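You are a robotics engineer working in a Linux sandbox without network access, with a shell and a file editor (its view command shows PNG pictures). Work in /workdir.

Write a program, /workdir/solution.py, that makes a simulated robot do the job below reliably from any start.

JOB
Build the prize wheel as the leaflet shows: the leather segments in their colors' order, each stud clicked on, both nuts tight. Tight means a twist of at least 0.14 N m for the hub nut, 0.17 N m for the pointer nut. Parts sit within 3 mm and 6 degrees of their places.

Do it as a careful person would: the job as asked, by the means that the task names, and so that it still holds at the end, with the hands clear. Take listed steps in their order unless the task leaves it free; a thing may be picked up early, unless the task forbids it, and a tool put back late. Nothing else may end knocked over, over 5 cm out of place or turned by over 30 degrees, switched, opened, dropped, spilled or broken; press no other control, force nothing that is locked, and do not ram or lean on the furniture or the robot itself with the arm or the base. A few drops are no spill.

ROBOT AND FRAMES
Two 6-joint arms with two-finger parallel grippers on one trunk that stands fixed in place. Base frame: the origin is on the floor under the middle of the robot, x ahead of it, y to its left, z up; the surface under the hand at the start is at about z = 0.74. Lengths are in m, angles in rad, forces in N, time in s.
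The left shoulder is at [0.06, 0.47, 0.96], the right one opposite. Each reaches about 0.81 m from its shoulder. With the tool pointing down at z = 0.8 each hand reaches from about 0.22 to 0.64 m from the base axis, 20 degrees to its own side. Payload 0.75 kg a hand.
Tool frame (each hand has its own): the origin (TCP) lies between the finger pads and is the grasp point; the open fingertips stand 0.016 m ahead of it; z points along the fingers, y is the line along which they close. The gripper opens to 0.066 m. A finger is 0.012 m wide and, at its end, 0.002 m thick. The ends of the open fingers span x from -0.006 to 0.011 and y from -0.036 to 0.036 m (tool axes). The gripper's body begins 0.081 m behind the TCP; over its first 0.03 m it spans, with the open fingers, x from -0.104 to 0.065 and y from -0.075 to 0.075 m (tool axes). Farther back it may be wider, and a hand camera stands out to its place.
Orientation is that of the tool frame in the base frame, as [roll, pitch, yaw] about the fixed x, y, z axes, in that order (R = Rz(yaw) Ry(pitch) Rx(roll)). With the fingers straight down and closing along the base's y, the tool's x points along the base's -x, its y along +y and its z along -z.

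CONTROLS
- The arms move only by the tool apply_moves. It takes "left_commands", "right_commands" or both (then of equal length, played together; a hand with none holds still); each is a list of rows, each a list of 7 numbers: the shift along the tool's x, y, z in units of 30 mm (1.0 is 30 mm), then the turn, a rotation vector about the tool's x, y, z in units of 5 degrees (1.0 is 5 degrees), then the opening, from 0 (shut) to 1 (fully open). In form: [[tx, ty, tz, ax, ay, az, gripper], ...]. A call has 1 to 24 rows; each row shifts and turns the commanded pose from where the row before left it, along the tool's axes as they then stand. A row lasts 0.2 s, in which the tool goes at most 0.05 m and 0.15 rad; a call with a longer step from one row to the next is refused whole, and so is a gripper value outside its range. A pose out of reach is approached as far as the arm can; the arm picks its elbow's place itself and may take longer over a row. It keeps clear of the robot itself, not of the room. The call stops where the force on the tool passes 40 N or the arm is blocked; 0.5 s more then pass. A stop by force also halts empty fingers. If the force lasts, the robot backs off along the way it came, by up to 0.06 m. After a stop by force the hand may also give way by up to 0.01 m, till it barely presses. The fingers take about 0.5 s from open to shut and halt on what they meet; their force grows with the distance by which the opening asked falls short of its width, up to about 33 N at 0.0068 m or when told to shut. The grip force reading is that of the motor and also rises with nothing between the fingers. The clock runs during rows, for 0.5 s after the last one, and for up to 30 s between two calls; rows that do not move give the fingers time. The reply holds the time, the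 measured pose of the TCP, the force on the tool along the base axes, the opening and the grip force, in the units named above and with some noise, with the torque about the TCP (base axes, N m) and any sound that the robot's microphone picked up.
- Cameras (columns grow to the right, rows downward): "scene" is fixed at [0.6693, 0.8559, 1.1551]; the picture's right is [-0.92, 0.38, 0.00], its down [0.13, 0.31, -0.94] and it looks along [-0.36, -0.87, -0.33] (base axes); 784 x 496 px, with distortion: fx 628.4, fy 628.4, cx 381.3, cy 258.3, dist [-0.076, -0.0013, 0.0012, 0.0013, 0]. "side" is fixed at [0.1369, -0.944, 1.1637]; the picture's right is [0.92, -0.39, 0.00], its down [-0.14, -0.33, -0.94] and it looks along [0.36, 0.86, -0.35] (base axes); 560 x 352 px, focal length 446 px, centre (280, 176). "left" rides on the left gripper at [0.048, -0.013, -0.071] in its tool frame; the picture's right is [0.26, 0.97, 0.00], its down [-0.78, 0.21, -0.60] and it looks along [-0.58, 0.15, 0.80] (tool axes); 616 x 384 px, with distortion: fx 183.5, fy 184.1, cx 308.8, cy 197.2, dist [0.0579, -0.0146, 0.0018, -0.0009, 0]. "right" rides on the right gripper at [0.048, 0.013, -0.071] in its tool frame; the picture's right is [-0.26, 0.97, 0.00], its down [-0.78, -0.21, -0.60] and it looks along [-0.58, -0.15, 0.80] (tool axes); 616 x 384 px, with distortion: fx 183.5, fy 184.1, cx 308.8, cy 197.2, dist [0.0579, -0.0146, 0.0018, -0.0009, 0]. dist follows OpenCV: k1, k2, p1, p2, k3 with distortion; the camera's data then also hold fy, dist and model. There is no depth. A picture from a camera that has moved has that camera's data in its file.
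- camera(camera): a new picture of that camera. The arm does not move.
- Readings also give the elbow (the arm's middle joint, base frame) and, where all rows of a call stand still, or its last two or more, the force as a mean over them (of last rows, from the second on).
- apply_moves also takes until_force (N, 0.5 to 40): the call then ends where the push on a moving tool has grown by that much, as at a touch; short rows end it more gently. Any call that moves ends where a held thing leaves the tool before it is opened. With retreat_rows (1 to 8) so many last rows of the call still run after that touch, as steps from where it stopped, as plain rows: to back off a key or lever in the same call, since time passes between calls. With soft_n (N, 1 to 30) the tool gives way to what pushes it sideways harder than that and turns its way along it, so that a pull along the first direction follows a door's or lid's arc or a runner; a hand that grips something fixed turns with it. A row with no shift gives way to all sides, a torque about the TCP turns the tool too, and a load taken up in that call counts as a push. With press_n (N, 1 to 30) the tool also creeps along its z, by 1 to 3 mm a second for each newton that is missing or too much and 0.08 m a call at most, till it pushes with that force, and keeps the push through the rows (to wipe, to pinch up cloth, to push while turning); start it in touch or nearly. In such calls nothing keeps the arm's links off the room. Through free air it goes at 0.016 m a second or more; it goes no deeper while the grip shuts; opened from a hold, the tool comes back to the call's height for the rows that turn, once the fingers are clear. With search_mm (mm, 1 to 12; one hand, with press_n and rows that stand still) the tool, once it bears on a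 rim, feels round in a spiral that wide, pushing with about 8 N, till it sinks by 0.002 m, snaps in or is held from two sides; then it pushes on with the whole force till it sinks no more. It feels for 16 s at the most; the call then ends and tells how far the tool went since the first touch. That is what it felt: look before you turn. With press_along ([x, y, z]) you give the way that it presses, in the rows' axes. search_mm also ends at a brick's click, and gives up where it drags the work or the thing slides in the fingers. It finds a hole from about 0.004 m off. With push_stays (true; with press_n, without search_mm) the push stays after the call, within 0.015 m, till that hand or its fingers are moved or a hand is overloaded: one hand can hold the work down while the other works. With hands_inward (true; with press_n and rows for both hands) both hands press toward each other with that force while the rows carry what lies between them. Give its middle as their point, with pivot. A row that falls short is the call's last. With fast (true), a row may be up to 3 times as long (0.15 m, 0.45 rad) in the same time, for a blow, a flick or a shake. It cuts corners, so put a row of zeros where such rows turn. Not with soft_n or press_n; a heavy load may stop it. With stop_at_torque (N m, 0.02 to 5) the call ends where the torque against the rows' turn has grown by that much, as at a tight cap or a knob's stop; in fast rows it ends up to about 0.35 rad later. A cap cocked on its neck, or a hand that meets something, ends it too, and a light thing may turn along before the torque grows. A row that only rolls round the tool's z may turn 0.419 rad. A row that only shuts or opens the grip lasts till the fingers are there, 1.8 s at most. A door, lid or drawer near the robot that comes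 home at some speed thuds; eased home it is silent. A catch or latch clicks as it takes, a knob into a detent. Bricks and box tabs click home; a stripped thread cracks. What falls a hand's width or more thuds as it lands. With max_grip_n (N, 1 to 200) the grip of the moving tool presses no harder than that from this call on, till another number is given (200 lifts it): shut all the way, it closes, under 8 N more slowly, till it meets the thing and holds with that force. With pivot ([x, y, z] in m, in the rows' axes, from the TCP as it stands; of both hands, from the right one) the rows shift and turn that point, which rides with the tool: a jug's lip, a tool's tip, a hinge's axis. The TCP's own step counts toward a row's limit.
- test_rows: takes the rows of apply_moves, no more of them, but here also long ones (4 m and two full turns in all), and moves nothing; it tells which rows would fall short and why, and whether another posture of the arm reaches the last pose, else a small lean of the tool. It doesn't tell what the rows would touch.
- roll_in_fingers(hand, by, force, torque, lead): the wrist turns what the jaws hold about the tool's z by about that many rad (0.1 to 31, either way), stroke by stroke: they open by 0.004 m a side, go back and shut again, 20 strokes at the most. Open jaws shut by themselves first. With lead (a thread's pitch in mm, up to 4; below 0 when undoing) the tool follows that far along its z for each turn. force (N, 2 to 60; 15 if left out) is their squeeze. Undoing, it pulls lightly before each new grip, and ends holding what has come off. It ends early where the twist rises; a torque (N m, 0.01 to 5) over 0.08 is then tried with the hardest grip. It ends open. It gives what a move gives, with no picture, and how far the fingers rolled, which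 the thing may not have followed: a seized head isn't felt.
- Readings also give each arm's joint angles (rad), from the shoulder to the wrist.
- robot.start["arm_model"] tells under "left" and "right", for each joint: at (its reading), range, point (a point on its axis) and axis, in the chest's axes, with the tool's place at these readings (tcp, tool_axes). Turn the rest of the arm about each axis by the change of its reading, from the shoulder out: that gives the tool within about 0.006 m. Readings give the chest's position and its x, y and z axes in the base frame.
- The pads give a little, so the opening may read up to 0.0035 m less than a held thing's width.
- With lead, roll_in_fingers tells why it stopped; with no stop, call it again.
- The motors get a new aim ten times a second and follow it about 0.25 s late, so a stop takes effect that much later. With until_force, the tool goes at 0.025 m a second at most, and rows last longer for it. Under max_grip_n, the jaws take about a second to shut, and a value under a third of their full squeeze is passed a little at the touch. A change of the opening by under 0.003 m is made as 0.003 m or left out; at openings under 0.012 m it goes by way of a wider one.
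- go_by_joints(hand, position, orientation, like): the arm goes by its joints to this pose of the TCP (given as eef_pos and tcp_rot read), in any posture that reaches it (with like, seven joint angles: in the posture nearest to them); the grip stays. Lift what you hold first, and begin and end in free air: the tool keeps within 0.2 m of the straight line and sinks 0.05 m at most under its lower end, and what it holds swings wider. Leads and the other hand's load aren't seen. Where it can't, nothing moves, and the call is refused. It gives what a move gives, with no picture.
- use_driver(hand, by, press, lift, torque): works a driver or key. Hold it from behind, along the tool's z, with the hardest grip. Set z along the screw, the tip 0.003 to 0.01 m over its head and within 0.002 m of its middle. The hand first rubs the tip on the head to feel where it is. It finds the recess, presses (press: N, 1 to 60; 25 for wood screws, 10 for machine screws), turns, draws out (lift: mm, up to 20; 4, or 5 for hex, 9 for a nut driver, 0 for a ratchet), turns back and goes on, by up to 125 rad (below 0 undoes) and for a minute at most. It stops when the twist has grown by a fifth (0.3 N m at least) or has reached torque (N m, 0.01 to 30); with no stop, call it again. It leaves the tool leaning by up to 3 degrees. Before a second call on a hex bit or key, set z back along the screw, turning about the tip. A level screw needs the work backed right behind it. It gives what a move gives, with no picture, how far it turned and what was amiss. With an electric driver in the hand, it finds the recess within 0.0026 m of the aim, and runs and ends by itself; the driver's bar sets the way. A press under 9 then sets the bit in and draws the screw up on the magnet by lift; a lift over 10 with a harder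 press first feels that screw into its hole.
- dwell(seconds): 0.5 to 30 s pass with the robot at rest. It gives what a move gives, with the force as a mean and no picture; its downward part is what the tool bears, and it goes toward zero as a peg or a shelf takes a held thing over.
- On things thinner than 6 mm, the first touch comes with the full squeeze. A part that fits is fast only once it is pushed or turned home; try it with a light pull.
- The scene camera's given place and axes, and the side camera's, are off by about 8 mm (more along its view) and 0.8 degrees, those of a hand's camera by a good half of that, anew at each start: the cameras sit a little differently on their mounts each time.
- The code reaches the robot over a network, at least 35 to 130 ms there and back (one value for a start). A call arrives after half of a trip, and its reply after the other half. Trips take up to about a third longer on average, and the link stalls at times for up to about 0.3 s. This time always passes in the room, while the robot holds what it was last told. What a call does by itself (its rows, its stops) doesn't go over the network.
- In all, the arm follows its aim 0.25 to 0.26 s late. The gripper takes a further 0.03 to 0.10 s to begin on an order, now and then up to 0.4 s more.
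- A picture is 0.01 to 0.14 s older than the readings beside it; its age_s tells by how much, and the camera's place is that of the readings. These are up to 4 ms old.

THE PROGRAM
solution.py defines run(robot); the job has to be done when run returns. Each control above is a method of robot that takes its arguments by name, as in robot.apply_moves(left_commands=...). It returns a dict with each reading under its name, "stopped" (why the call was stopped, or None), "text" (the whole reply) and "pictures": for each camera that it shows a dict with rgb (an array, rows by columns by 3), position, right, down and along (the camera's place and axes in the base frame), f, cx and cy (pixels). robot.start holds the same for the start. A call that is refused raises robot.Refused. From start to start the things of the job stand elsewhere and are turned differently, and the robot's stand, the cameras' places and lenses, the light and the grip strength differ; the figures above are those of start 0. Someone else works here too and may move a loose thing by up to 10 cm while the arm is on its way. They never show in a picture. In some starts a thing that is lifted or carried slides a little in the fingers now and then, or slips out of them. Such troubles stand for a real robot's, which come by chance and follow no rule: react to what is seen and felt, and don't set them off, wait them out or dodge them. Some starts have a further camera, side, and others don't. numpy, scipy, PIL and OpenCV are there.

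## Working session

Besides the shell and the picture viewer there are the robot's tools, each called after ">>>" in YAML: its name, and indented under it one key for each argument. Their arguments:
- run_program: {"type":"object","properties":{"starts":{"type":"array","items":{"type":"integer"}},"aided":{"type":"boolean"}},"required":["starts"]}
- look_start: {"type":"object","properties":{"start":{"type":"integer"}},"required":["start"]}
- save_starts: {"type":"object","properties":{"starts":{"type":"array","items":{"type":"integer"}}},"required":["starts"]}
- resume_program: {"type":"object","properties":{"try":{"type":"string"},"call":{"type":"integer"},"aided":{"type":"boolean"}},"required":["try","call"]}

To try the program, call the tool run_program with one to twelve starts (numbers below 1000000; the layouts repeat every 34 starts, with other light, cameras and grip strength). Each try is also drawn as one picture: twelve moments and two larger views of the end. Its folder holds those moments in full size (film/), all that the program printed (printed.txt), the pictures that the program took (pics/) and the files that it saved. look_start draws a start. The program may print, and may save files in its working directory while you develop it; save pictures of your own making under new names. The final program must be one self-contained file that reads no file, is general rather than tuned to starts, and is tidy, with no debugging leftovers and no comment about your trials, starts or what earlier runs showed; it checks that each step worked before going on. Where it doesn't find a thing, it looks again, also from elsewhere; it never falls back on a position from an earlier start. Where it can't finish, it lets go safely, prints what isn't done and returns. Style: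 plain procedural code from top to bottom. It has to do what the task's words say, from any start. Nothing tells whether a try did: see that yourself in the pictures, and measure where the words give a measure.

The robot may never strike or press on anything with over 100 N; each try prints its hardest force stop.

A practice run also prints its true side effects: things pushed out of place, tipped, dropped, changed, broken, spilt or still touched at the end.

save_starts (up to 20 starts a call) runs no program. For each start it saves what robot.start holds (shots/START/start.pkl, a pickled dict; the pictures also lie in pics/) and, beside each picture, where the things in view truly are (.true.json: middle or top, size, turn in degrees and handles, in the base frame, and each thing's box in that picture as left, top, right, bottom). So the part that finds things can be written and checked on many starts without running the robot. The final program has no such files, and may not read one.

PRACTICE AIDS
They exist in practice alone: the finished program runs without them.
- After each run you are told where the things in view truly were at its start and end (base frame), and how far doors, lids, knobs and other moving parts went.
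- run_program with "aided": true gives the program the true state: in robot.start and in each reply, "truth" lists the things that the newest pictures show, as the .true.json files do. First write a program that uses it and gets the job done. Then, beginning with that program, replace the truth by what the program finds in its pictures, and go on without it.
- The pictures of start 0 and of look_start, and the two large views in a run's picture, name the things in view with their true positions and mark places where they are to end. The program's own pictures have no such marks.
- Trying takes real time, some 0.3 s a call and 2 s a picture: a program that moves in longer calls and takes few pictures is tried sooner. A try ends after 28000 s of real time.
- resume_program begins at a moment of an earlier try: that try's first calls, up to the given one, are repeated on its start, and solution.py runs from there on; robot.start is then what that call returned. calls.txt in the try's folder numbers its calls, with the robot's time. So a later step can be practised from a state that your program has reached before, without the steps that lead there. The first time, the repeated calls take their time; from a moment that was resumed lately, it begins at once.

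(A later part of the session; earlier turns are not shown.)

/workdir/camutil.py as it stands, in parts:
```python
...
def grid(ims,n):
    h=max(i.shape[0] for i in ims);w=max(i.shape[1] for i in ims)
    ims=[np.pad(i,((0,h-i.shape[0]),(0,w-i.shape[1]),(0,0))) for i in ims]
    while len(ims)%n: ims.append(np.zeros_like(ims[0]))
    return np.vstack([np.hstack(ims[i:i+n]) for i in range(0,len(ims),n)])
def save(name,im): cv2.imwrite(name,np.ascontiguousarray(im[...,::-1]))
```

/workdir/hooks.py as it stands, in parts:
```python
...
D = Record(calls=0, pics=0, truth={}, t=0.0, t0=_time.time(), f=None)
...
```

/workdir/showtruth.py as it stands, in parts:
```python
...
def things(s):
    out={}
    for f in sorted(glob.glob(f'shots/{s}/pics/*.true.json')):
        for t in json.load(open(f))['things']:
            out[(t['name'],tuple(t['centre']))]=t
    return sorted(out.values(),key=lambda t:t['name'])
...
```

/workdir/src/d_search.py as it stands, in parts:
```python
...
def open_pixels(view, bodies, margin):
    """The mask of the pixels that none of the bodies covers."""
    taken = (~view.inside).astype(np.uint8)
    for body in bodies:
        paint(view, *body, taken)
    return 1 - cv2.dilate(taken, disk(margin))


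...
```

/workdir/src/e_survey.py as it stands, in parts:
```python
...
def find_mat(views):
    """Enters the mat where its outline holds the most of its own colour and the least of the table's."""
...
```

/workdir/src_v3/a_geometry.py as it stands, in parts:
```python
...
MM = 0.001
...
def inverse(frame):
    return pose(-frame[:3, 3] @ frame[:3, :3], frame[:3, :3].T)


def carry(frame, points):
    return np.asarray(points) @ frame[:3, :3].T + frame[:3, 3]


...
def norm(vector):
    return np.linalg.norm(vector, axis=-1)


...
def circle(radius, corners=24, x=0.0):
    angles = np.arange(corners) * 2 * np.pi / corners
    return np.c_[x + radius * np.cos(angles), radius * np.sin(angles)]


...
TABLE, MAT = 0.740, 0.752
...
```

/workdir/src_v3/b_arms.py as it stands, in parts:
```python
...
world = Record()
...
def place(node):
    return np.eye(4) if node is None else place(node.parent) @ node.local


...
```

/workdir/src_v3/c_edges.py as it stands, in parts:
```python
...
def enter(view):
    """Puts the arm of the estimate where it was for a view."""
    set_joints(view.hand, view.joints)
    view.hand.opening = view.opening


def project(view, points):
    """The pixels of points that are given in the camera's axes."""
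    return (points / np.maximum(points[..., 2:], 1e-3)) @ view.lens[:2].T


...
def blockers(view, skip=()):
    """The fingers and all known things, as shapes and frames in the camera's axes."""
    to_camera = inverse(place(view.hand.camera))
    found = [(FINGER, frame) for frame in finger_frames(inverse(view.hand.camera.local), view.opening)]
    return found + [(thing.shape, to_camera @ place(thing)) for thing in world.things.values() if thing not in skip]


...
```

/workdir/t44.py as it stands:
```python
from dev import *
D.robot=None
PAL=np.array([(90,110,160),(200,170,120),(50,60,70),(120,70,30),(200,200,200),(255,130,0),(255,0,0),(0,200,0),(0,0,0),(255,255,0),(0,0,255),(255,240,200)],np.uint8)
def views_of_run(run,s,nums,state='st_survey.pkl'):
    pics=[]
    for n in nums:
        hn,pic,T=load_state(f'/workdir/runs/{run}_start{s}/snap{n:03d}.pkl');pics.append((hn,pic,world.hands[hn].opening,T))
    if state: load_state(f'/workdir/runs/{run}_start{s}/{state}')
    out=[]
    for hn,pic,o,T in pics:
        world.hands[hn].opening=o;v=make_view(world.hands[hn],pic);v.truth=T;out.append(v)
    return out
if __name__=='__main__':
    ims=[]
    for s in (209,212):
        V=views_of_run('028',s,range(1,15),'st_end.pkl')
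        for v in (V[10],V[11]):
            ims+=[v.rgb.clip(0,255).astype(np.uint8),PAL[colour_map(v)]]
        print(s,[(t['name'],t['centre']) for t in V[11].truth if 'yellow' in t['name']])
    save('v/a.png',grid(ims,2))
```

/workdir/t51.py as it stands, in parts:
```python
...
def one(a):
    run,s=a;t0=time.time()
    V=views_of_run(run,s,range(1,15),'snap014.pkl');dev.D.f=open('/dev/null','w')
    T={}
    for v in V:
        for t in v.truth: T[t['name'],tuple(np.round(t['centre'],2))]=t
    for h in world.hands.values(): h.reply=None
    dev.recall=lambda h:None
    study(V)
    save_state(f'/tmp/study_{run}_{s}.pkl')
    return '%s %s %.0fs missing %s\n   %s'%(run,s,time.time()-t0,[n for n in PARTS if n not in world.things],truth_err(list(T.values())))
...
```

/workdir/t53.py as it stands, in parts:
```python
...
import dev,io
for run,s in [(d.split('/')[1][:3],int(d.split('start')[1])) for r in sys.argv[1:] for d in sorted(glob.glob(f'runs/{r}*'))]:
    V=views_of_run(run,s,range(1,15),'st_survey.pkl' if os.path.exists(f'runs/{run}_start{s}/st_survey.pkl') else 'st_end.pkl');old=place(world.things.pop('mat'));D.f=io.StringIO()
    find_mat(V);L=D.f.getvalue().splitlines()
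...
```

View /workdir/v/a.png

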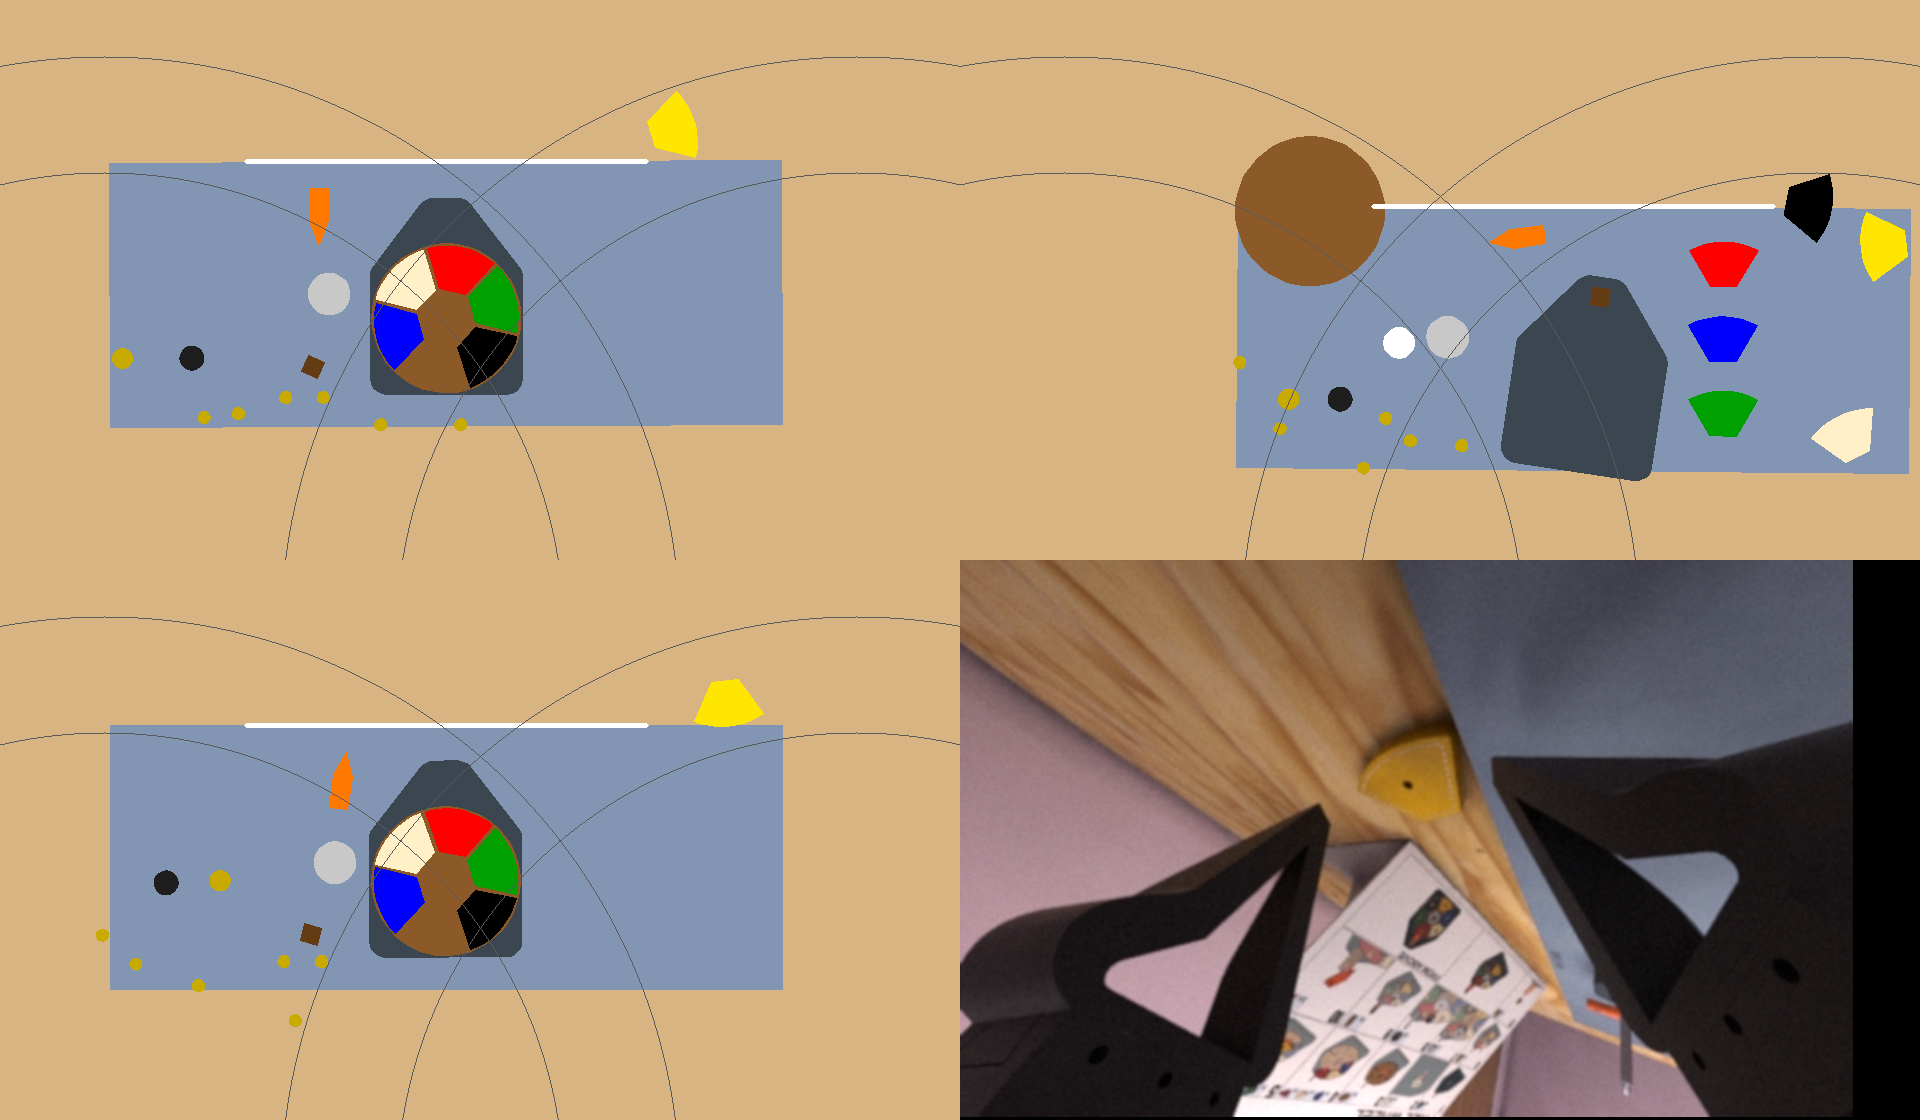

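```bash
cd /workdir; cat > t55.py <<'E'
from t44 import *
# draw a candidate leaflet box over survey views
def draw(v,P,k=2):
    enter(v);im=cv2.resize(v.rgb.clip(0,255).astype(np.uint8),None,fx=k,fy=k,interpolation=cv2.INTER_CUBIC)
    C=inverse(place(v.hand.camera))@place(world.things['mat'])
    for i in range(len(P)):
        L=carry(C,np.linspace(P[i-1],P[i],200))
        for u in project(v,L[L[:,2]>0.02]):
            cv2.circle(im,tuple(((u+0.5)*k).astype(int).clip(-9999,9999).tolist()),1,(0,255,0),-1)
    return im
x0,w,h,l=map(float,sys.argv[1:5])
P=np.array([(x0,-w,0),(x0,w,0),(x0+l*h,w,h),(x0+l*h,-w,h)])
ims=[]
for run,s in (('028',206),('029',256)):
    V=views_of_run(run,s,range(1,15),'st_survey.pkl')
    ims+=[draw(V[i],P,1.3) for i in (2,3,10)]
save('v/a.png',grid(ims,3))
E
python3 t55.py 0.165 0.25 0.2 0.3; cat t51.out | cut -c1-420 | tail -28
```

```text
028 204 28s missing []
   plinth(-4 1 -0) bush(-6 2 -0) disc(-6 3 -0) red(-3 1 -0) cream(-3 -1 -0) blue(-3 0 0) yellow(1 1 -4 t12/13) black(-2 -0 0) green(-3 -0 0) cover(-5 2 -0) post(-6 1 -0) arrow(-5 2 -0) stud(-7 2 1) stud(-7 3 1) stud(-8 2 1) stud(-8 0 1)
028 205 27s missing []
   plinth(6 -1 0) bush(5 1 -0) disc(6 2 0) red(8 -2 -0) cream(8 -3 -0) blue(7 -2 -0) yellow(8 -3 -0) black(9 -2 -0) green(7 -2 0) cover(7 1 -0) post(5 1 -0) arrow(7 1 -0) stud(5 3 1) stud(5 1 1 t0/90) stud(3 2 1) stud(6 -1 1)
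028 206 28s missing []
   plinth(2 -3 0) bush(3 -1 -0) disc(4 -2 -0) red(1 -5 -0) cream(-0 -3 0) blue(1 -5 -0) yellow(1 -5 -0) black(0 -6 -0) green(1 -3 -0) cover(3 -2 -0) post(3 -2 -0) arrow(4 -3 -0) stud(2 -3 1) stud(2 -1 1) stud(2 -3 1) stud(2 -0 1)
028 207 28s missing []
   plinth(-2 -2 0) bush(-1 -0 -0) disc(1 -0 -0) red(-2 -3 -0) cream(-4 -3 -0) blue(-3 -3 -0) yellow(5 -9 -6 t6/15) black(-3 -4 0) green(-3 -3 -0) cover(-1 -1 -0) post(-2 -0 -0) arrow(-0 -2 -0) stud(-1 1 1) stud(-2 0 1 t0/89) stud(-1 1 1) stud(-1 1 1)
028 208 28s missing []
   plinth(3 -1 0) bush(3 1 -0) disc(3 2 -0) red(5 -1 -0) cream(4 -2 -0) blue(4 -2 -0) yellow(4 -3 -0) black(5 -3 -0) green(4 -2 -0) cover(4 0 -0) post(3 1 -0) arrow(4 1 -0) stud(2 2 1) stud(3 1 1) stud(3 3 1) stud(2 -1 1 t0/90)
028 209 28s missing []
   plinth(3 -1 0) bush(3 0 -0) disc(4 1 -0) red(4 -2 -0) cream(4 -2 0) blue(4 -1 0) yellow(4 -3 -0) black(3 -2 -0) green(4 -2 0) cover(4 0 -0) post(3 -0 0) arrow(5 -0 -0) stud(3 2 1) stud(2 1 1) stud(3 0 1) stud(2 2 1 t0/88)
028 210 26s missing []
   plinth(4 4 0) bush(3 6 -0) disc(3 7 -0) red(7 4 -0) cream(6 2 -0) blue(6 3 0) yellow(8 3 -0) black(7 2 0) green(5 2 0) cover(4 5 -0) post(4 5 -0) arrow(4 6 -0) stud(1 5 1) stud(0 8 1 t0/89) stud(2 6 1) stud(3 5 1)
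028 211 27s missing []
   plinth(2 -2 -0) bush(4 -0 -0) disc(5 -0 -0) red(3 -3 -0) cream(1 -3 -0) blue(2 -3 0) yellow(3 -4 -0) black(2 -4 -0) green(2 -2 0) cover(4 -1 -0) post(3 0 -0) arrow(4 -1 -0) stud(4 1 1 t0/90) stud(3 0 1) stud(3 1 1) stud(3 2 1)
```

View /workdir/v/a.png

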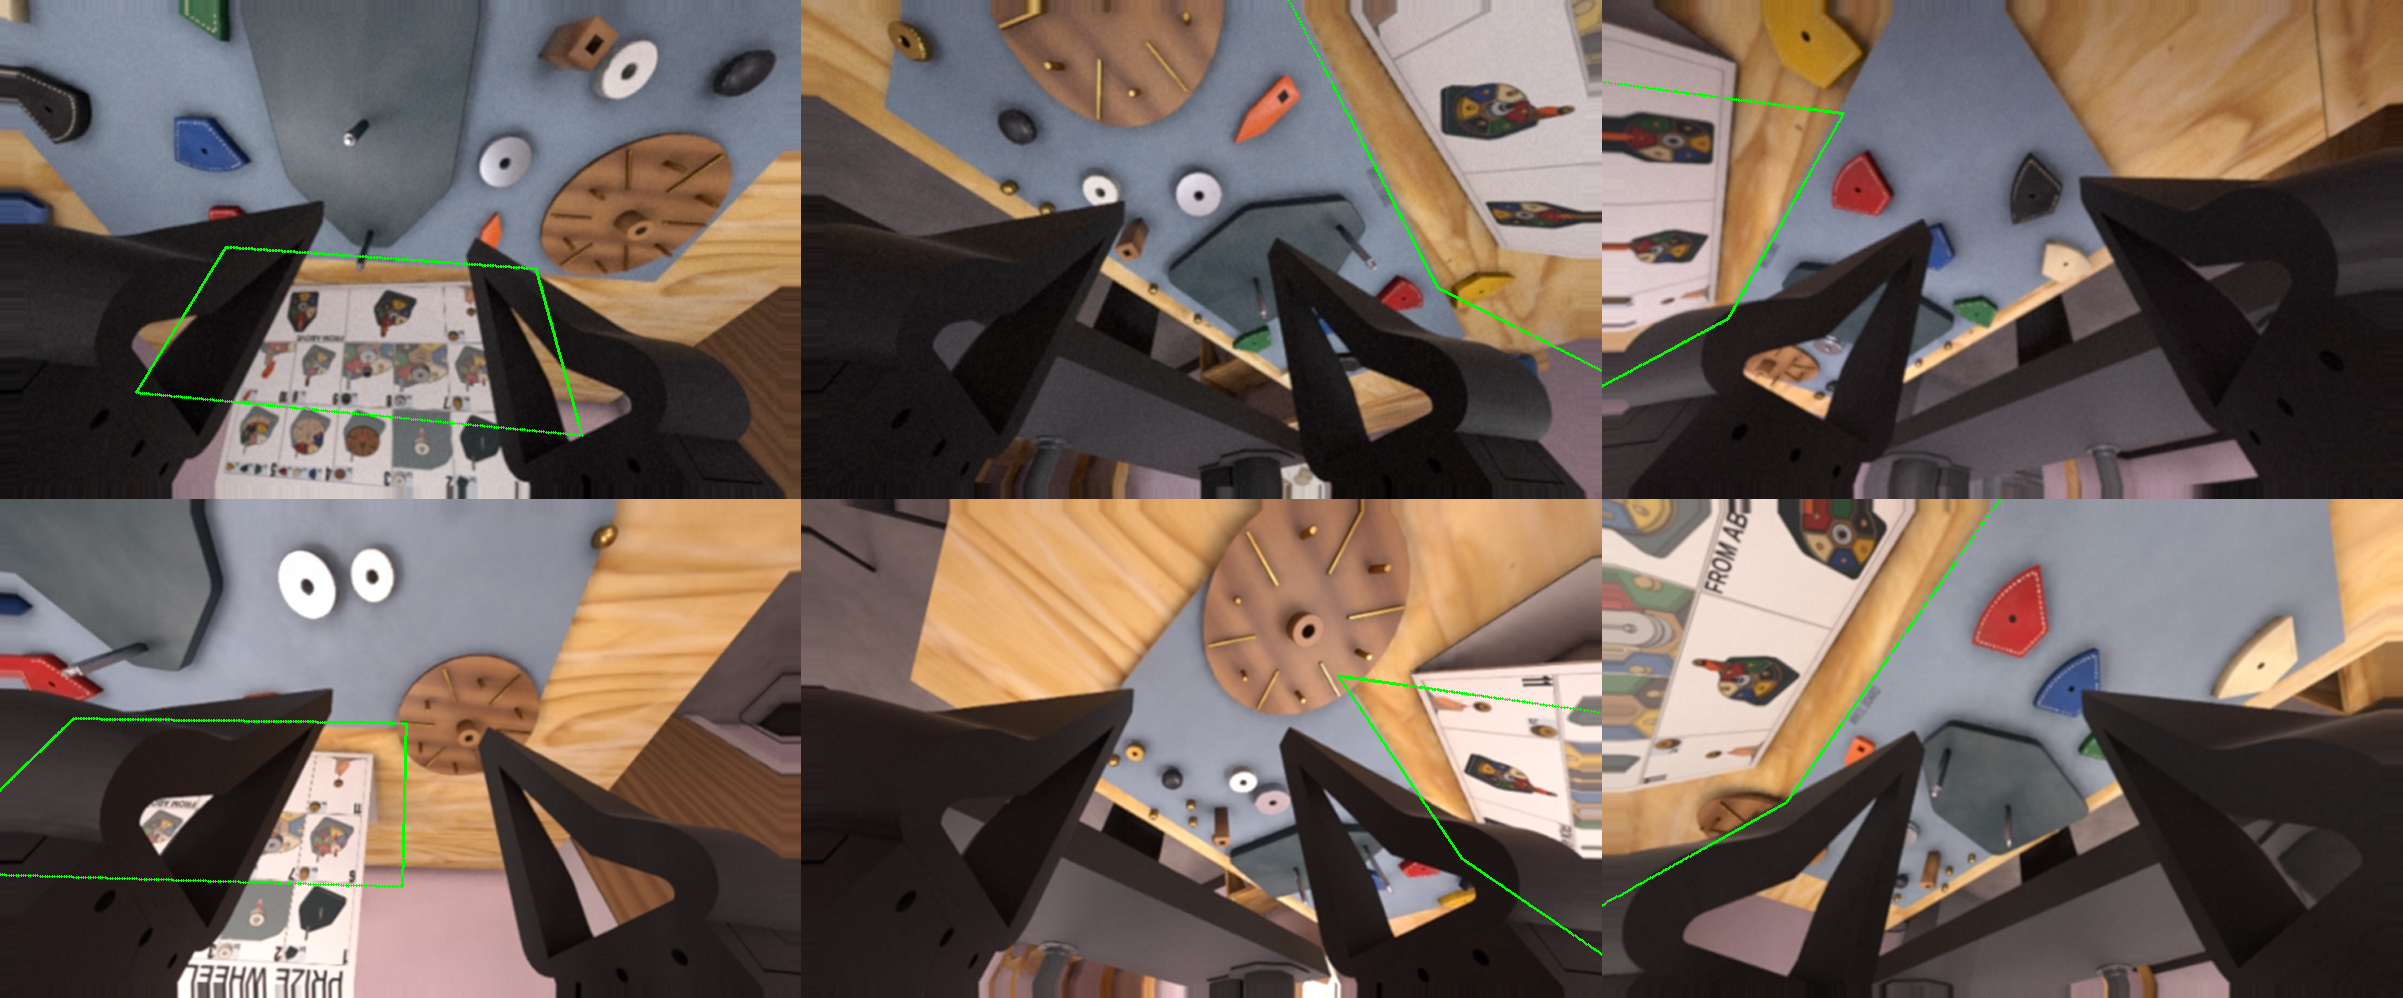

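```bash
cd /workdir; cat > t56.py <<'E'
from t44 import *
def ortho(V,z,xs=(130,300),ys=(-300,300)):
    g=np.dstack(np.meshgrid(np.arange(xs[1],xs[0],-1),np.arange(ys[1],ys[0],-1),[0],indexing='ij'))*MM
    P=carry(place(world.things['mat']),g);P[...,2]=z
    best=np.zeros(g.shape[:2]);out=np.zeros((*g.shape[:2],3),np.uint8)
    for v in V:
        enter(v);C=place(v.hand.camera);seen=carry(inverse(C),P);px=project(v,seen).astype(np.float32)
        free=open_pixels(v,blockers(v,list(world.things.values())),7)
        w=cv2.remap(free,px,None,0)*(seen[...,2]>0.02)/norm(seen)**2
        im=cv2.remap(v.rgb,px,None,1).clip(0,255).astype(np.uint8);out[w>best]=im[w>best];best=np.maximum(best,w)
    for x in (165,200,250): out[xs[1]-x,::4]=(0,255,0)
    for y in (-200,0,200): out[::4,ys[1]-y]=(0,255,0)
    return out
if __name__=='__main__':
    ims=[]
    for run,s in [(d.split('/')[1][:3],int(d.split('start')[1])) for r in ('028','029') for d in sorted(glob.glob(f'runs/{r}*'))]:
        V=views_of_run(run,s,range(1,15),'st_survey.pkl' if os.path.exists(f'runs/{run}_start{s}/st_survey.pkl') else 'st_end.pkl')
        if s==210: D.f=open('/dev/null','w');world.things.pop('mat');find_mat(V)
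        im=ortho(V,TABLE);cv2.putText(im,'%d x%.3f'%(s,place(world.things['mat'])[0,3]),(2,160),0,0.6,(255,0,0),2);ims.append(im)
    save('v/a.png',grid(ims,3))
E
python3 t56.py
```

```text
(no output)
```

View /workdir/v/a.png

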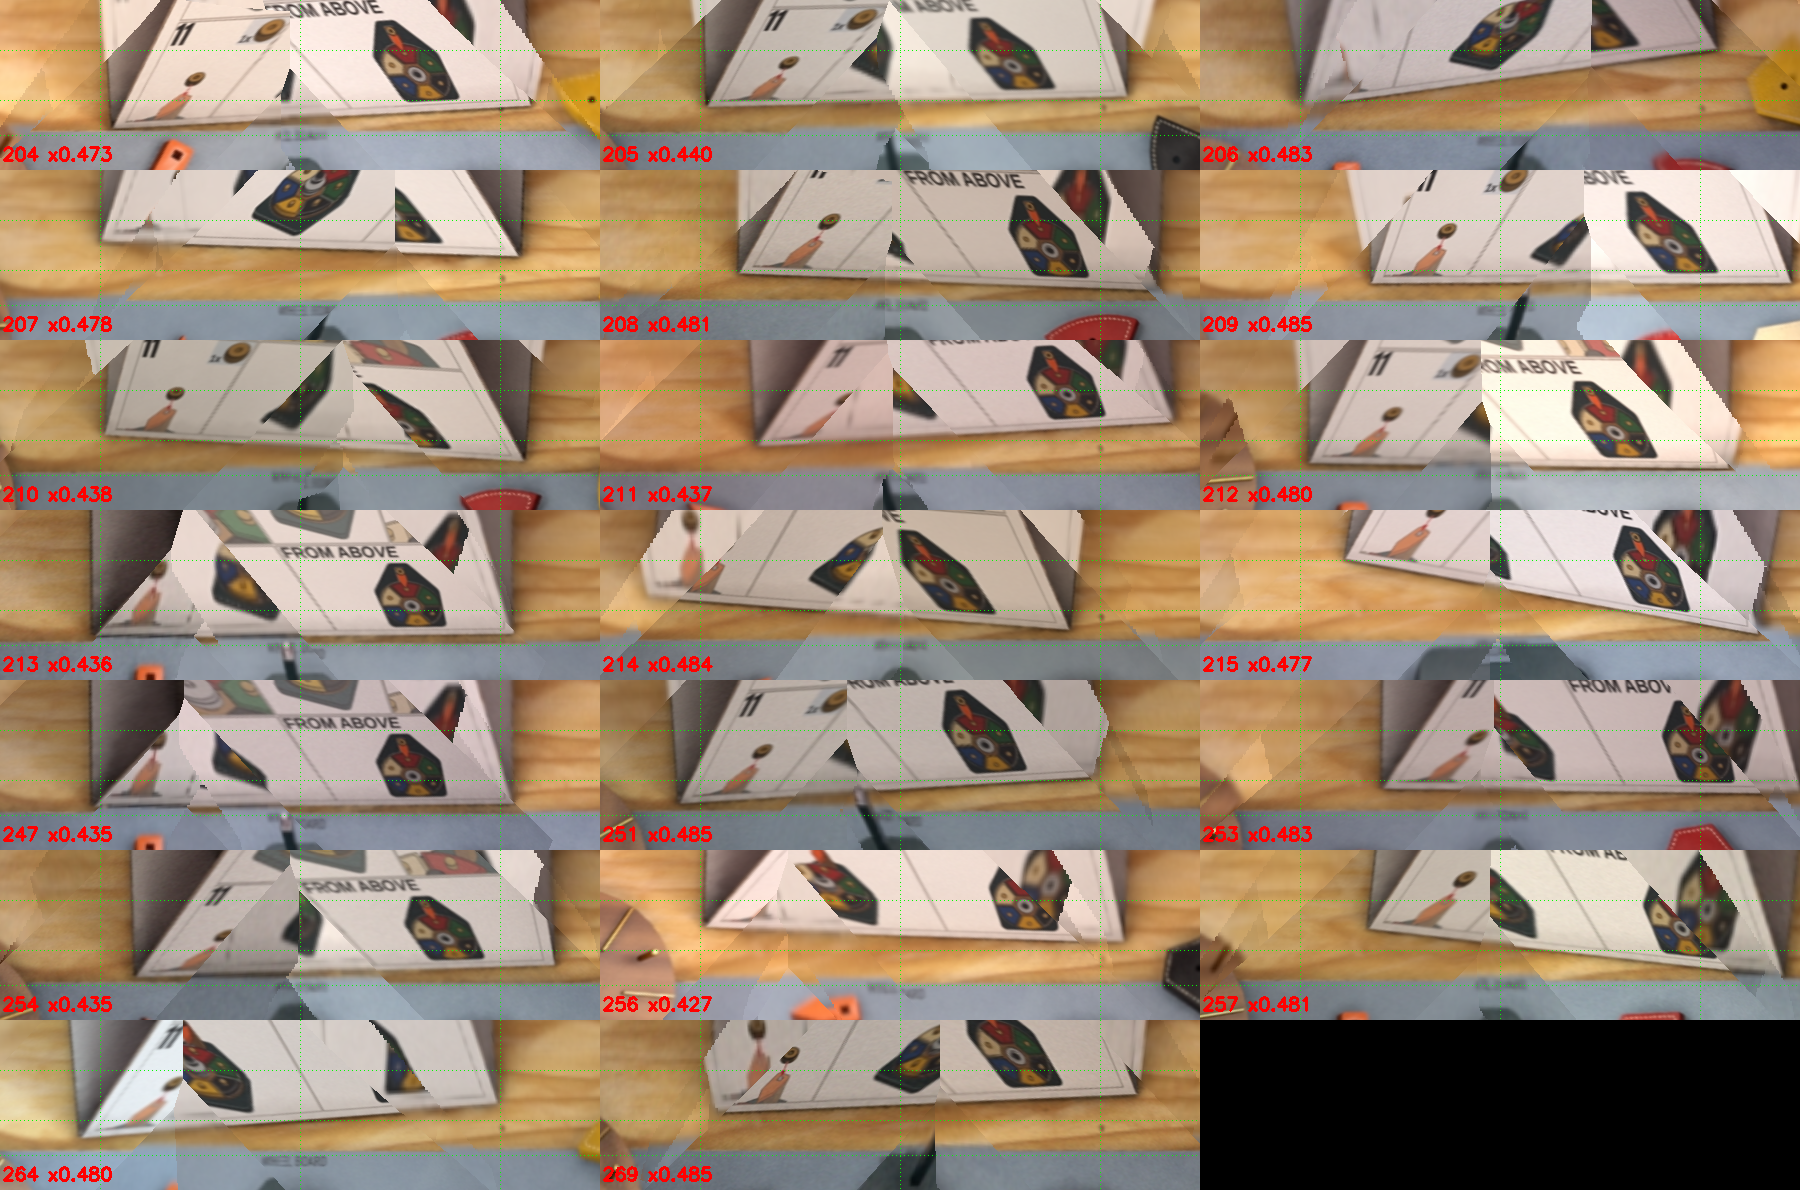

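```bash
cd /workdir && wc -l src/*.py && cat src/a_geometry.py src/b_arms.py
```

```text
  209 src/a_geometry.py
  154 src/b_arms.py
  171 src/c_edges.py
  214 src/d_search.py
   87 src/d_tiny.py
  116 src/e_survey.py
  241 src/f_motion.py
  301 src/g_plan.py
  275 src/h_handling.py
  369 src/i_job.py
 2137 total
"""Builds the prize wheel with two arms, guided by the two hand cameras.

A Kalman filter holds the places of all parts together with the errors of both arms. Every picture
refines it by fitting the parts' edges. Lengths are in metres, except that shapes are written in mm.
"""
import itertools

import cv2
import numpy as np
from scipy.spatial import ConvexHull
from scipy.spatial.transform import Rotation

MM = 0.001
DEG = np.pi / 180
X, Y, Z = np.eye(3)


class Record:
    """Named values."""

    def __init__(self, **values):
        self.__dict__.update(values)


class Trouble(Exception):
    """A step did not work out."""


# ---------------------------------------------------------------- poses (4 x 4 matrices)

def pose(position=(0, 0, 0), rotation=np.eye(3)):
    result = np.eye(4)
    result[:3, :3], result[:3, 3] = rotation, position
    return result


def spin(vector):
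    return cv2.Rodrigues(np.asarray(vector, float))[0]


def spin_vector(rotation):
    return Rotation.from_matrix(rotation).as_rotvec()


def inverse(frame):
    return pose(-frame[:3, 3] @ frame[:3, :3], frame[:3, :3].T)


def carry(frame, points):
    return np.asarray(points) @ frame[:3, :3].T + frame[:3, 3]


def nudge(frame, step):
    """The frame shifted and turned by six numbers in its own axes."""
    return frame @ pose(step[:3], spin(step[3:]))


def gap(start, end):
    """The six numbers that nudge one frame onto another."""
    between = inverse(start) @ end
    return np.r_[between[:3, 3], spin_vector(between[:3, :3])]


def adjoint(frame):
    """Maps a small nudge of a frame to the same motion in the axes the frame is given in."""
    result = np.kron(np.eye(2), frame[:3, :3])
    result[:3, 3:] = np.cross(frame[:3, 3], frame[:3, :3].T).T
    return result


def raised(frame, height):
    return pose(height * Z) @ frame


def turned(frame, angle):
    return frame @ pose(rotation=spin(angle * Z))


def backed(frame, distance):
    return frame @ pose(-distance * Z)


def heading(vector):
    return np.arctan2(vector[1], vector[0])


def wrap(angle, period=2 * np.pi):
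    return (angle + period / 2) % period - period / 2


def lean(frame):
    """The angle between a frame's z and the vertical."""
    return np.arccos(np.clip(frame[2, 2], -1, 1))


def norm(vector):
    return np.linalg.norm(vector, axis=-1)


# ---------------------------------------------------------------- shapes (mm)

def circle(radius, corners=24, x=0.0):
    angles = np.arange(corners) * 2 * np.pi / corners
    return np.c_[x + radius * np.cos(angles), radius * np.sin(angles)]


def mirrored(half):
    return np.array(list(half) + [(x, -y) for x, y in reversed(half)], float)


def square(half, x=0.0):
    return mirrored([(x + half, half), (x - half, half)])


def rounded(outline, radius):
    points = []
    for before, corner, after in zip(np.roll(outline, 1, 0), outline, np.roll(outline, -1, 0)):
        first = heading(corner - before)
        bend = wrap(heading(after - corner) - first)
        centre = corner + spin(first * Z)[:2, :2] @ [-radius * np.tan(bend / 2), radius]
        points += [centre + radius * np.array([np.sin(a), -np.cos(a)]) for a in first + np.linspace(0, bend, 6)]
    return np.array(points)


def level(outline, height):
    return np.c_[outline, np.full(len(outline), height)]


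def prism(outline, bottom, top):
    return np.vstack([level(outline, bottom), level(outline, top)])


def lathed(profile, corners=24):
    return np.vstack([level(circle(radius, corners), height) for radius, height in profile])


def solid(pieces, holes=(), width=0.0, symmetry=0):
    """A shape made of convex pieces, with the rims of its holes as further edges.

    width is the width at which it is gripped, symmetry the number of like turns (0 if round).
    """
    hulls, ends, normals, sharp = [], [], [], []
    for points in pieces:
        points = np.asarray(points, float) * MM
        hull = ConvexHull(points)
        middle = (points.min(0) + points.max(0)) / 2
        hulls.append(Record(points=points[hull.vertices], planes=np.unique(hull.equations.round(7), axis=0),
                            middle=middle, radius=norm(points - middle).max()))
        for face, neighbours in enumerate(hull.neighbors):
            for corner, other in enumerate(neighbours):
                pair = hull.equations[[face, other], :3]
                if other > face and pair[0] @ pair[1] < 0.99999:
                    first, last = points[np.delete(hull.simplices[face], corner)]
                    stops = np.linspace(first, last, int(norm(last - first) / 0.08) + 2)
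                    for edge in zip(stops, stops[1:]):
                        ends.append(edge)
                        normals.append(pair)
                        sharp.append(pair[0] @ pair[1] < 0.6)
    for rim in holes:
        for edge in zip(rim * MM, np.roll(rim, 1, 0) * MM):
            ends.append(edge)
            normals.append([Z if rim[0, 2] > 0 else -Z] * 2)
            sharp.append(True)
    points = np.vstack([hull.points for hull in hulls])
    middle = (points.min(0) + points.max(0)) / 2
    return Record(hulls=hulls, ends=np.array(ends), normals=np.array(normals), sharp=np.array(sharp), points=points,
                  middle=middle, radius=norm(points - middle).max(), height=points[:, 2].max(),
                  width=width * MM, symmetry=symmetry, holes=[rim * MM for rim in holes])


def bored(outline, height, hole, width, symmetry):
    return solid([prism(outline, 0, height)], [level(hole, height), level(hole, 0)], width, symmetry)


TABLE, MAT = 0.740, 0.752
MAT_SIZE = np.array([0.33, 0.84])
PIN_CIRCLE, POINTER_PIN = 66.3 * MM, 125.4 * MM
SEGMENT_ARC = [(91 * np.cos(a) - 66.3, 91 * np.sin(a)) for a in np.linspace(2, 28.1, 7) * DEG]
SHAPES = {
    'mat': solid([prism(mirrored([(165, 420), (-165, 420)]), 0, 12)], symmetry=2),
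    'plinth': solid([prism(rounded(mirrored([(150, 25), (59.6, 95), (-95, 95)]), 19.7), 0, 19.4),
                     prism(circle(4.8, 12), 19.4, 79.2), prism(circle(2.6, 8), 79.2, 85.5),
                     prism(square(3.65, 125.4), 19.4, 87.3), prism(circle(2.6, 8, 125.4), 87.3, 96)], [], 9.6, 1),
    'bush': bored(circle(19, 36), 16, circle(5.2), 38, 0),
    'disc': solid([prism(circle(93, 72), 0, 7.5), prism(circle(12.7), 7.5, 34)]
                  + [prism(circle(2.85, 10, 66.3), 7.5, 30) @ spin(k * 60 * DEG * Z) for k in range(6)]
                  + [prism(mirrored([(89.2, 1), (42.6, 1)]), 7.5, 11.8) @ spin((k * 60 + 30) * DEG * Z)
                     for k in range(6)], [level(circle(5.3), 34)], 26, 6),
    'segment': bored(mirrored(SEGMENT_ARC + [(-31.3, 16.8)]), 14, circle(3.1, 16), 56, 1),
    'stud': solid([lathed([(7.5, 0), (7.5, 10), (6.9, 12.3), (5.3, 14.2), (2.9, 15.5), (0.5, 16)], 20)],
                  [level(circle(3.1, 12), 0)], 15),
    'cover': solid([lathed([(26, 0), (26, 16.3), (7, 17.3)], 36)], [level(circle(6), 17.3), level(circle(6), 0)], 52),
    'hub nut': solid([lathed([(8, 0), (8, 7)], 16), lathed([(15, 7), (15, 18), (11, 22), (4, 24)])], width=30),
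    'post': bored(square(11), 60, square(4), 22, 4),
    'arrow': bored(mirrored([(58.7, 0.3), (29.7, 12), (-11.3, 11.55)]), 10, square(4), 23.5, 1),
    'pointer nut': solid([lathed([(7, 0), (7, 7)], 16), lathed([(12.5, 7), (12.5, 13), (11.1, 15.3)], 32)],
                         [level(circle(3.4), 15.3)], 24.5),
}


# One finger in the tool's axes, with y counted outward from its pad.
BLADE = np.array([(-1.2, 0.1, 16), (8.9, 0.1, 16), (-1.2, 2.1, 16), (8.9, 2.1, 16),
                  (-27.1, 7.2, -57), (12, 7.2, -57), (-27.1, 11.8, -57), (25, 28.7, -57)])
KNUCKLE = np.array([(x + 17.5, y, z - 49.7) for x, z in circle(10.5, 10) for y in (7, 27)])
FINGER_ROOT = np.array([(x, y, z) for x, z in ((-28, -57), (24, -57), (-32, -81), (36, -81)) for y in (7, 28)])
CUBE = np.array(list(itertools.product((-1, 1), repeat=3)))
FINGER = solid([(piece[:, None] + 0.9 * CUBE).reshape(-1, 3) for piece in (BLADE, KNUCKLE, FINGER_ROOT)])
BODY = np.array([(x, y, z) for x in (-104, 65) for y in (-75, 75) for z in (-81, -130)])
GRIPPER_CORNERS = np.vstack([BODY, [(x, y, 16) for x in (-2, 9) for y in (-36, 36)]]) * MM


# ---------------------------------------------------------------- the arms' kinematics

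SIDES = {'left': -1, 'right': 1}
LINKS = np.array([np.hypot(0.0595, 0.3), 0.3, 0.1997])
KINK = np.arctan2(0.0595, 0.3)
JOINT_RANGE = np.array([[-1.5, -1.7, 0.75, -1.4, 0.25, -2.85], [1.9, 1.15, 2.9, 1.4, 2.05, 2.85]])


def chain(side, joints, links=LINKS):
    """The tool's pose from the shoulder, and the motions that its joints and link lengths cause."""
    frame, motions, stretches = np.eye(4), [], []
    for axis, angle, link in ((side * Z, joints[0], None), (Y, joints[1] + KINK, 0), (Y, joints[2] - KINK, 1),
                              (side * Z, joints[3], None), (Y, joints[4], None), (side * Z, joints[5], 2)):
        motions.append(adjoint(frame)[:, 3:] @ axis)
        frame = frame @ pose(rotation=spin(axis * angle))
        if link is not None:
            stretches.append(np.r_[frame[:3, 2], 0, 0, 0])
            frame = frame @ pose(links[link] * Z)
    return frame, np.array(motions + stretches).T


def joints_for(side, tool, links=LINKS):
    """The joint angles that put the tool at a pose from the shoulder, with the elbow up."""
    wrist = tool[:3, 3] - links[2] * tool[:3, 2]
    bend = np.arccos(np.clip((wrist @ wrist - links[:2] @ links[:2]) / (2 * links[0] * links[1]), -1, 1))
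    upper = np.arctan2(norm(wrist[:2]), wrist[2]) - heading(links[:2] @ [[1, 0], [np.cos(bend), np.sin(bend)]])
    rest = (spin(heading(wrist) * Z) @ spin((upper + bend) * Y)).T @ tool[:3, :3]
    return np.array([side * heading(wrist), upper - KINK, bend + KINK, side * heading(rest[:2, 2]),
                     np.arccos(np.clip(rest[2, 2], -1, 1)), side * np.arctan2(rest[2, 1], -rest[2, 0])])


def tool_axes(yaw, tilt=0.0, toward=None):
    """The tool pointing down with its camera looking along yaw, its tip then swung toward a heading."""
    toward = yaw if toward is None else toward
    return spin(tilt * np.array([np.sin(toward), -np.cos(toward), 0])) @ spin(yaw * Z) @ np.diag([-1.0, 1, -1])


# ---------------------------------------------------------------- the estimate of arms and things

WOBBLE = np.r_[[0.4 * MM] * 3, [0.0025] * 3]
world = Record()


def tool_reading(reply, name):
    return pose(reply[name + '_eef_pos'], Rotation.from_euler('xyz', reply[name + '_tcp_rot']).as_matrix())


def camera_reading(picture):
    axes = Rotation.from_matrix(np.c_[picture['right'], picture['down'], picture['along']])
    return pose(picture['position'], axes.as_matrix())


def begin_estimate(start):
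    world.nodes, world.things, world.hands = [], {}, {}
    world.covariance = np.zeros((0, 0))
    for name, side in SIDES.items():
        shoulder = pose([0.06, -0.47 * side, 0.96])
        base = add_node(None, shoulder, np.r_[4 * MM, 3 * MM, 3 * MM, 0.005, 0.005, 0.003])
        hand = add_node(base, np.eye(4), np.r_[[0.012] * 3, [0.04] * 3, [3 * MM] * 3])
        hand.name, hand.side, hand.shoulder, hand.errors, hand.held = name, side, shoulder, np.zeros(9), None
        hand.wobble = add_node(hand, np.eye(4), WOBBLE)
        hand.mount = inverse(tool_reading(start, name)) @ camera_reading(start['pictures'][name])
        hand.camera = add_node(hand.wobble, hand.mount, np.r_[[4 * MM] * 3, [0.008] * 3])
        hand.opening = start[name + '_grip_width']
        set_joints(hand, joints_for(side, inverse(shoulder) @ tool_reading(start, name)))
        world.hands[name] = hand


def add_node(parent, local, doubt):
    """A frame that rides on its parent, with its own errors in the filter."""
    size = len(world.covariance)
    node = Record(parent=parent, local=local, slot=slice(size, size + len(doubt)), errors=None)
    world.covariance = np.pad(world.covariance, (0, len(doubt)))
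    world.nodes.append(node)
    forget(node, doubt)
    return node


def forget(node, doubt):
    world.covariance[node.slot] = world.covariance[:, node.slot] = 0
    loosen(node, doubt)


def loosen(node, doubt, frame=None):
    """Allows for a node having moved by so much, in its own axes or in those of a frame."""
    axes = np.eye(len(doubt)) if frame is None else adjoint(inverse(place(node)) @ frame)
    world.covariance[node.slot, node.slot] += axes @ np.diag(np.square(doubt)) @ axes.T


def place(node):
    return np.eye(4) if node is None else place(node.parent) @ node.local


def sway(node):
    """How the filter's errors move a node, in base axes."""
    if node is None:
        return np.zeros((6, len(world.covariance)))
    result = sway(node.parent)
    if node.errors is None:
        result[:, node.slot] = adjoint(place(node))
    else:
        result[:, node.slot] = adjoint(place(node.parent)) @ node.motions
    return result


def relative_sway(node, other):
    """How the filter's errors nudge a node as seen from another."""
    return adjoint(inverse(place(node))) @ (sway(node) - sway(other))


def pose_arm(hand):
    hand.local, hand.motions = chain(hand.side, hand.joints + hand.errors[:6], LINKS + hand.errors[6:])


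def set_joints(hand, joints):
    hand.joints = joints
    hand.wobble.local = np.eye(4)
    forget(hand.wobble, WOBBLE)
    pose_arm(hand)


def correct(rows, misses):
    """The filter's update from measurements that are scaled to a noise of one."""
    spread = world.covariance @ rows.T
    gain = np.linalg.solve(rows @ spread + np.eye(len(rows)), spread.T).T
    world.covariance -= gain @ spread.T
    world.covariance = (world.covariance + world.covariance.T) / 2
    change = gain @ misses
    for node in world.nodes:
        if node.errors is None:
            node.local = nudge(node.local, change[node.slot])
        else:
            node.errors += change[node.slot]
            pose_arm(node)


def hang(node, parent):
    """From now on the node rides on another parent."""
    change = np.eye(len(world.covariance))
    change[node.slot] = relative_sway(node, parent)
    world.covariance = change @ world.covariance @ change.T
    node.local, node.parent = inverse(place(parent)) @ place(node), parent


def put_thing(name, kind, frame, covariance):
    """Enters a thing into the estimate, or starts anew with it."""
    thing = world.things.setdefault(name, world.things.get(name) or add_node(None, frame, np.zeros(6)))
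    thing.name, thing.kind, thing.shape, thing.parent, thing.local = name, kind, SHAPES[kind], None, frame
    thing.score, thing.seen, thing.sure, thing.mounted, thing.clicked = 0.0, None, False, False, False
    forget(thing, np.zeros(6))
    world.covariance[thing.slot, thing.slot] = covariance
    return thing
```

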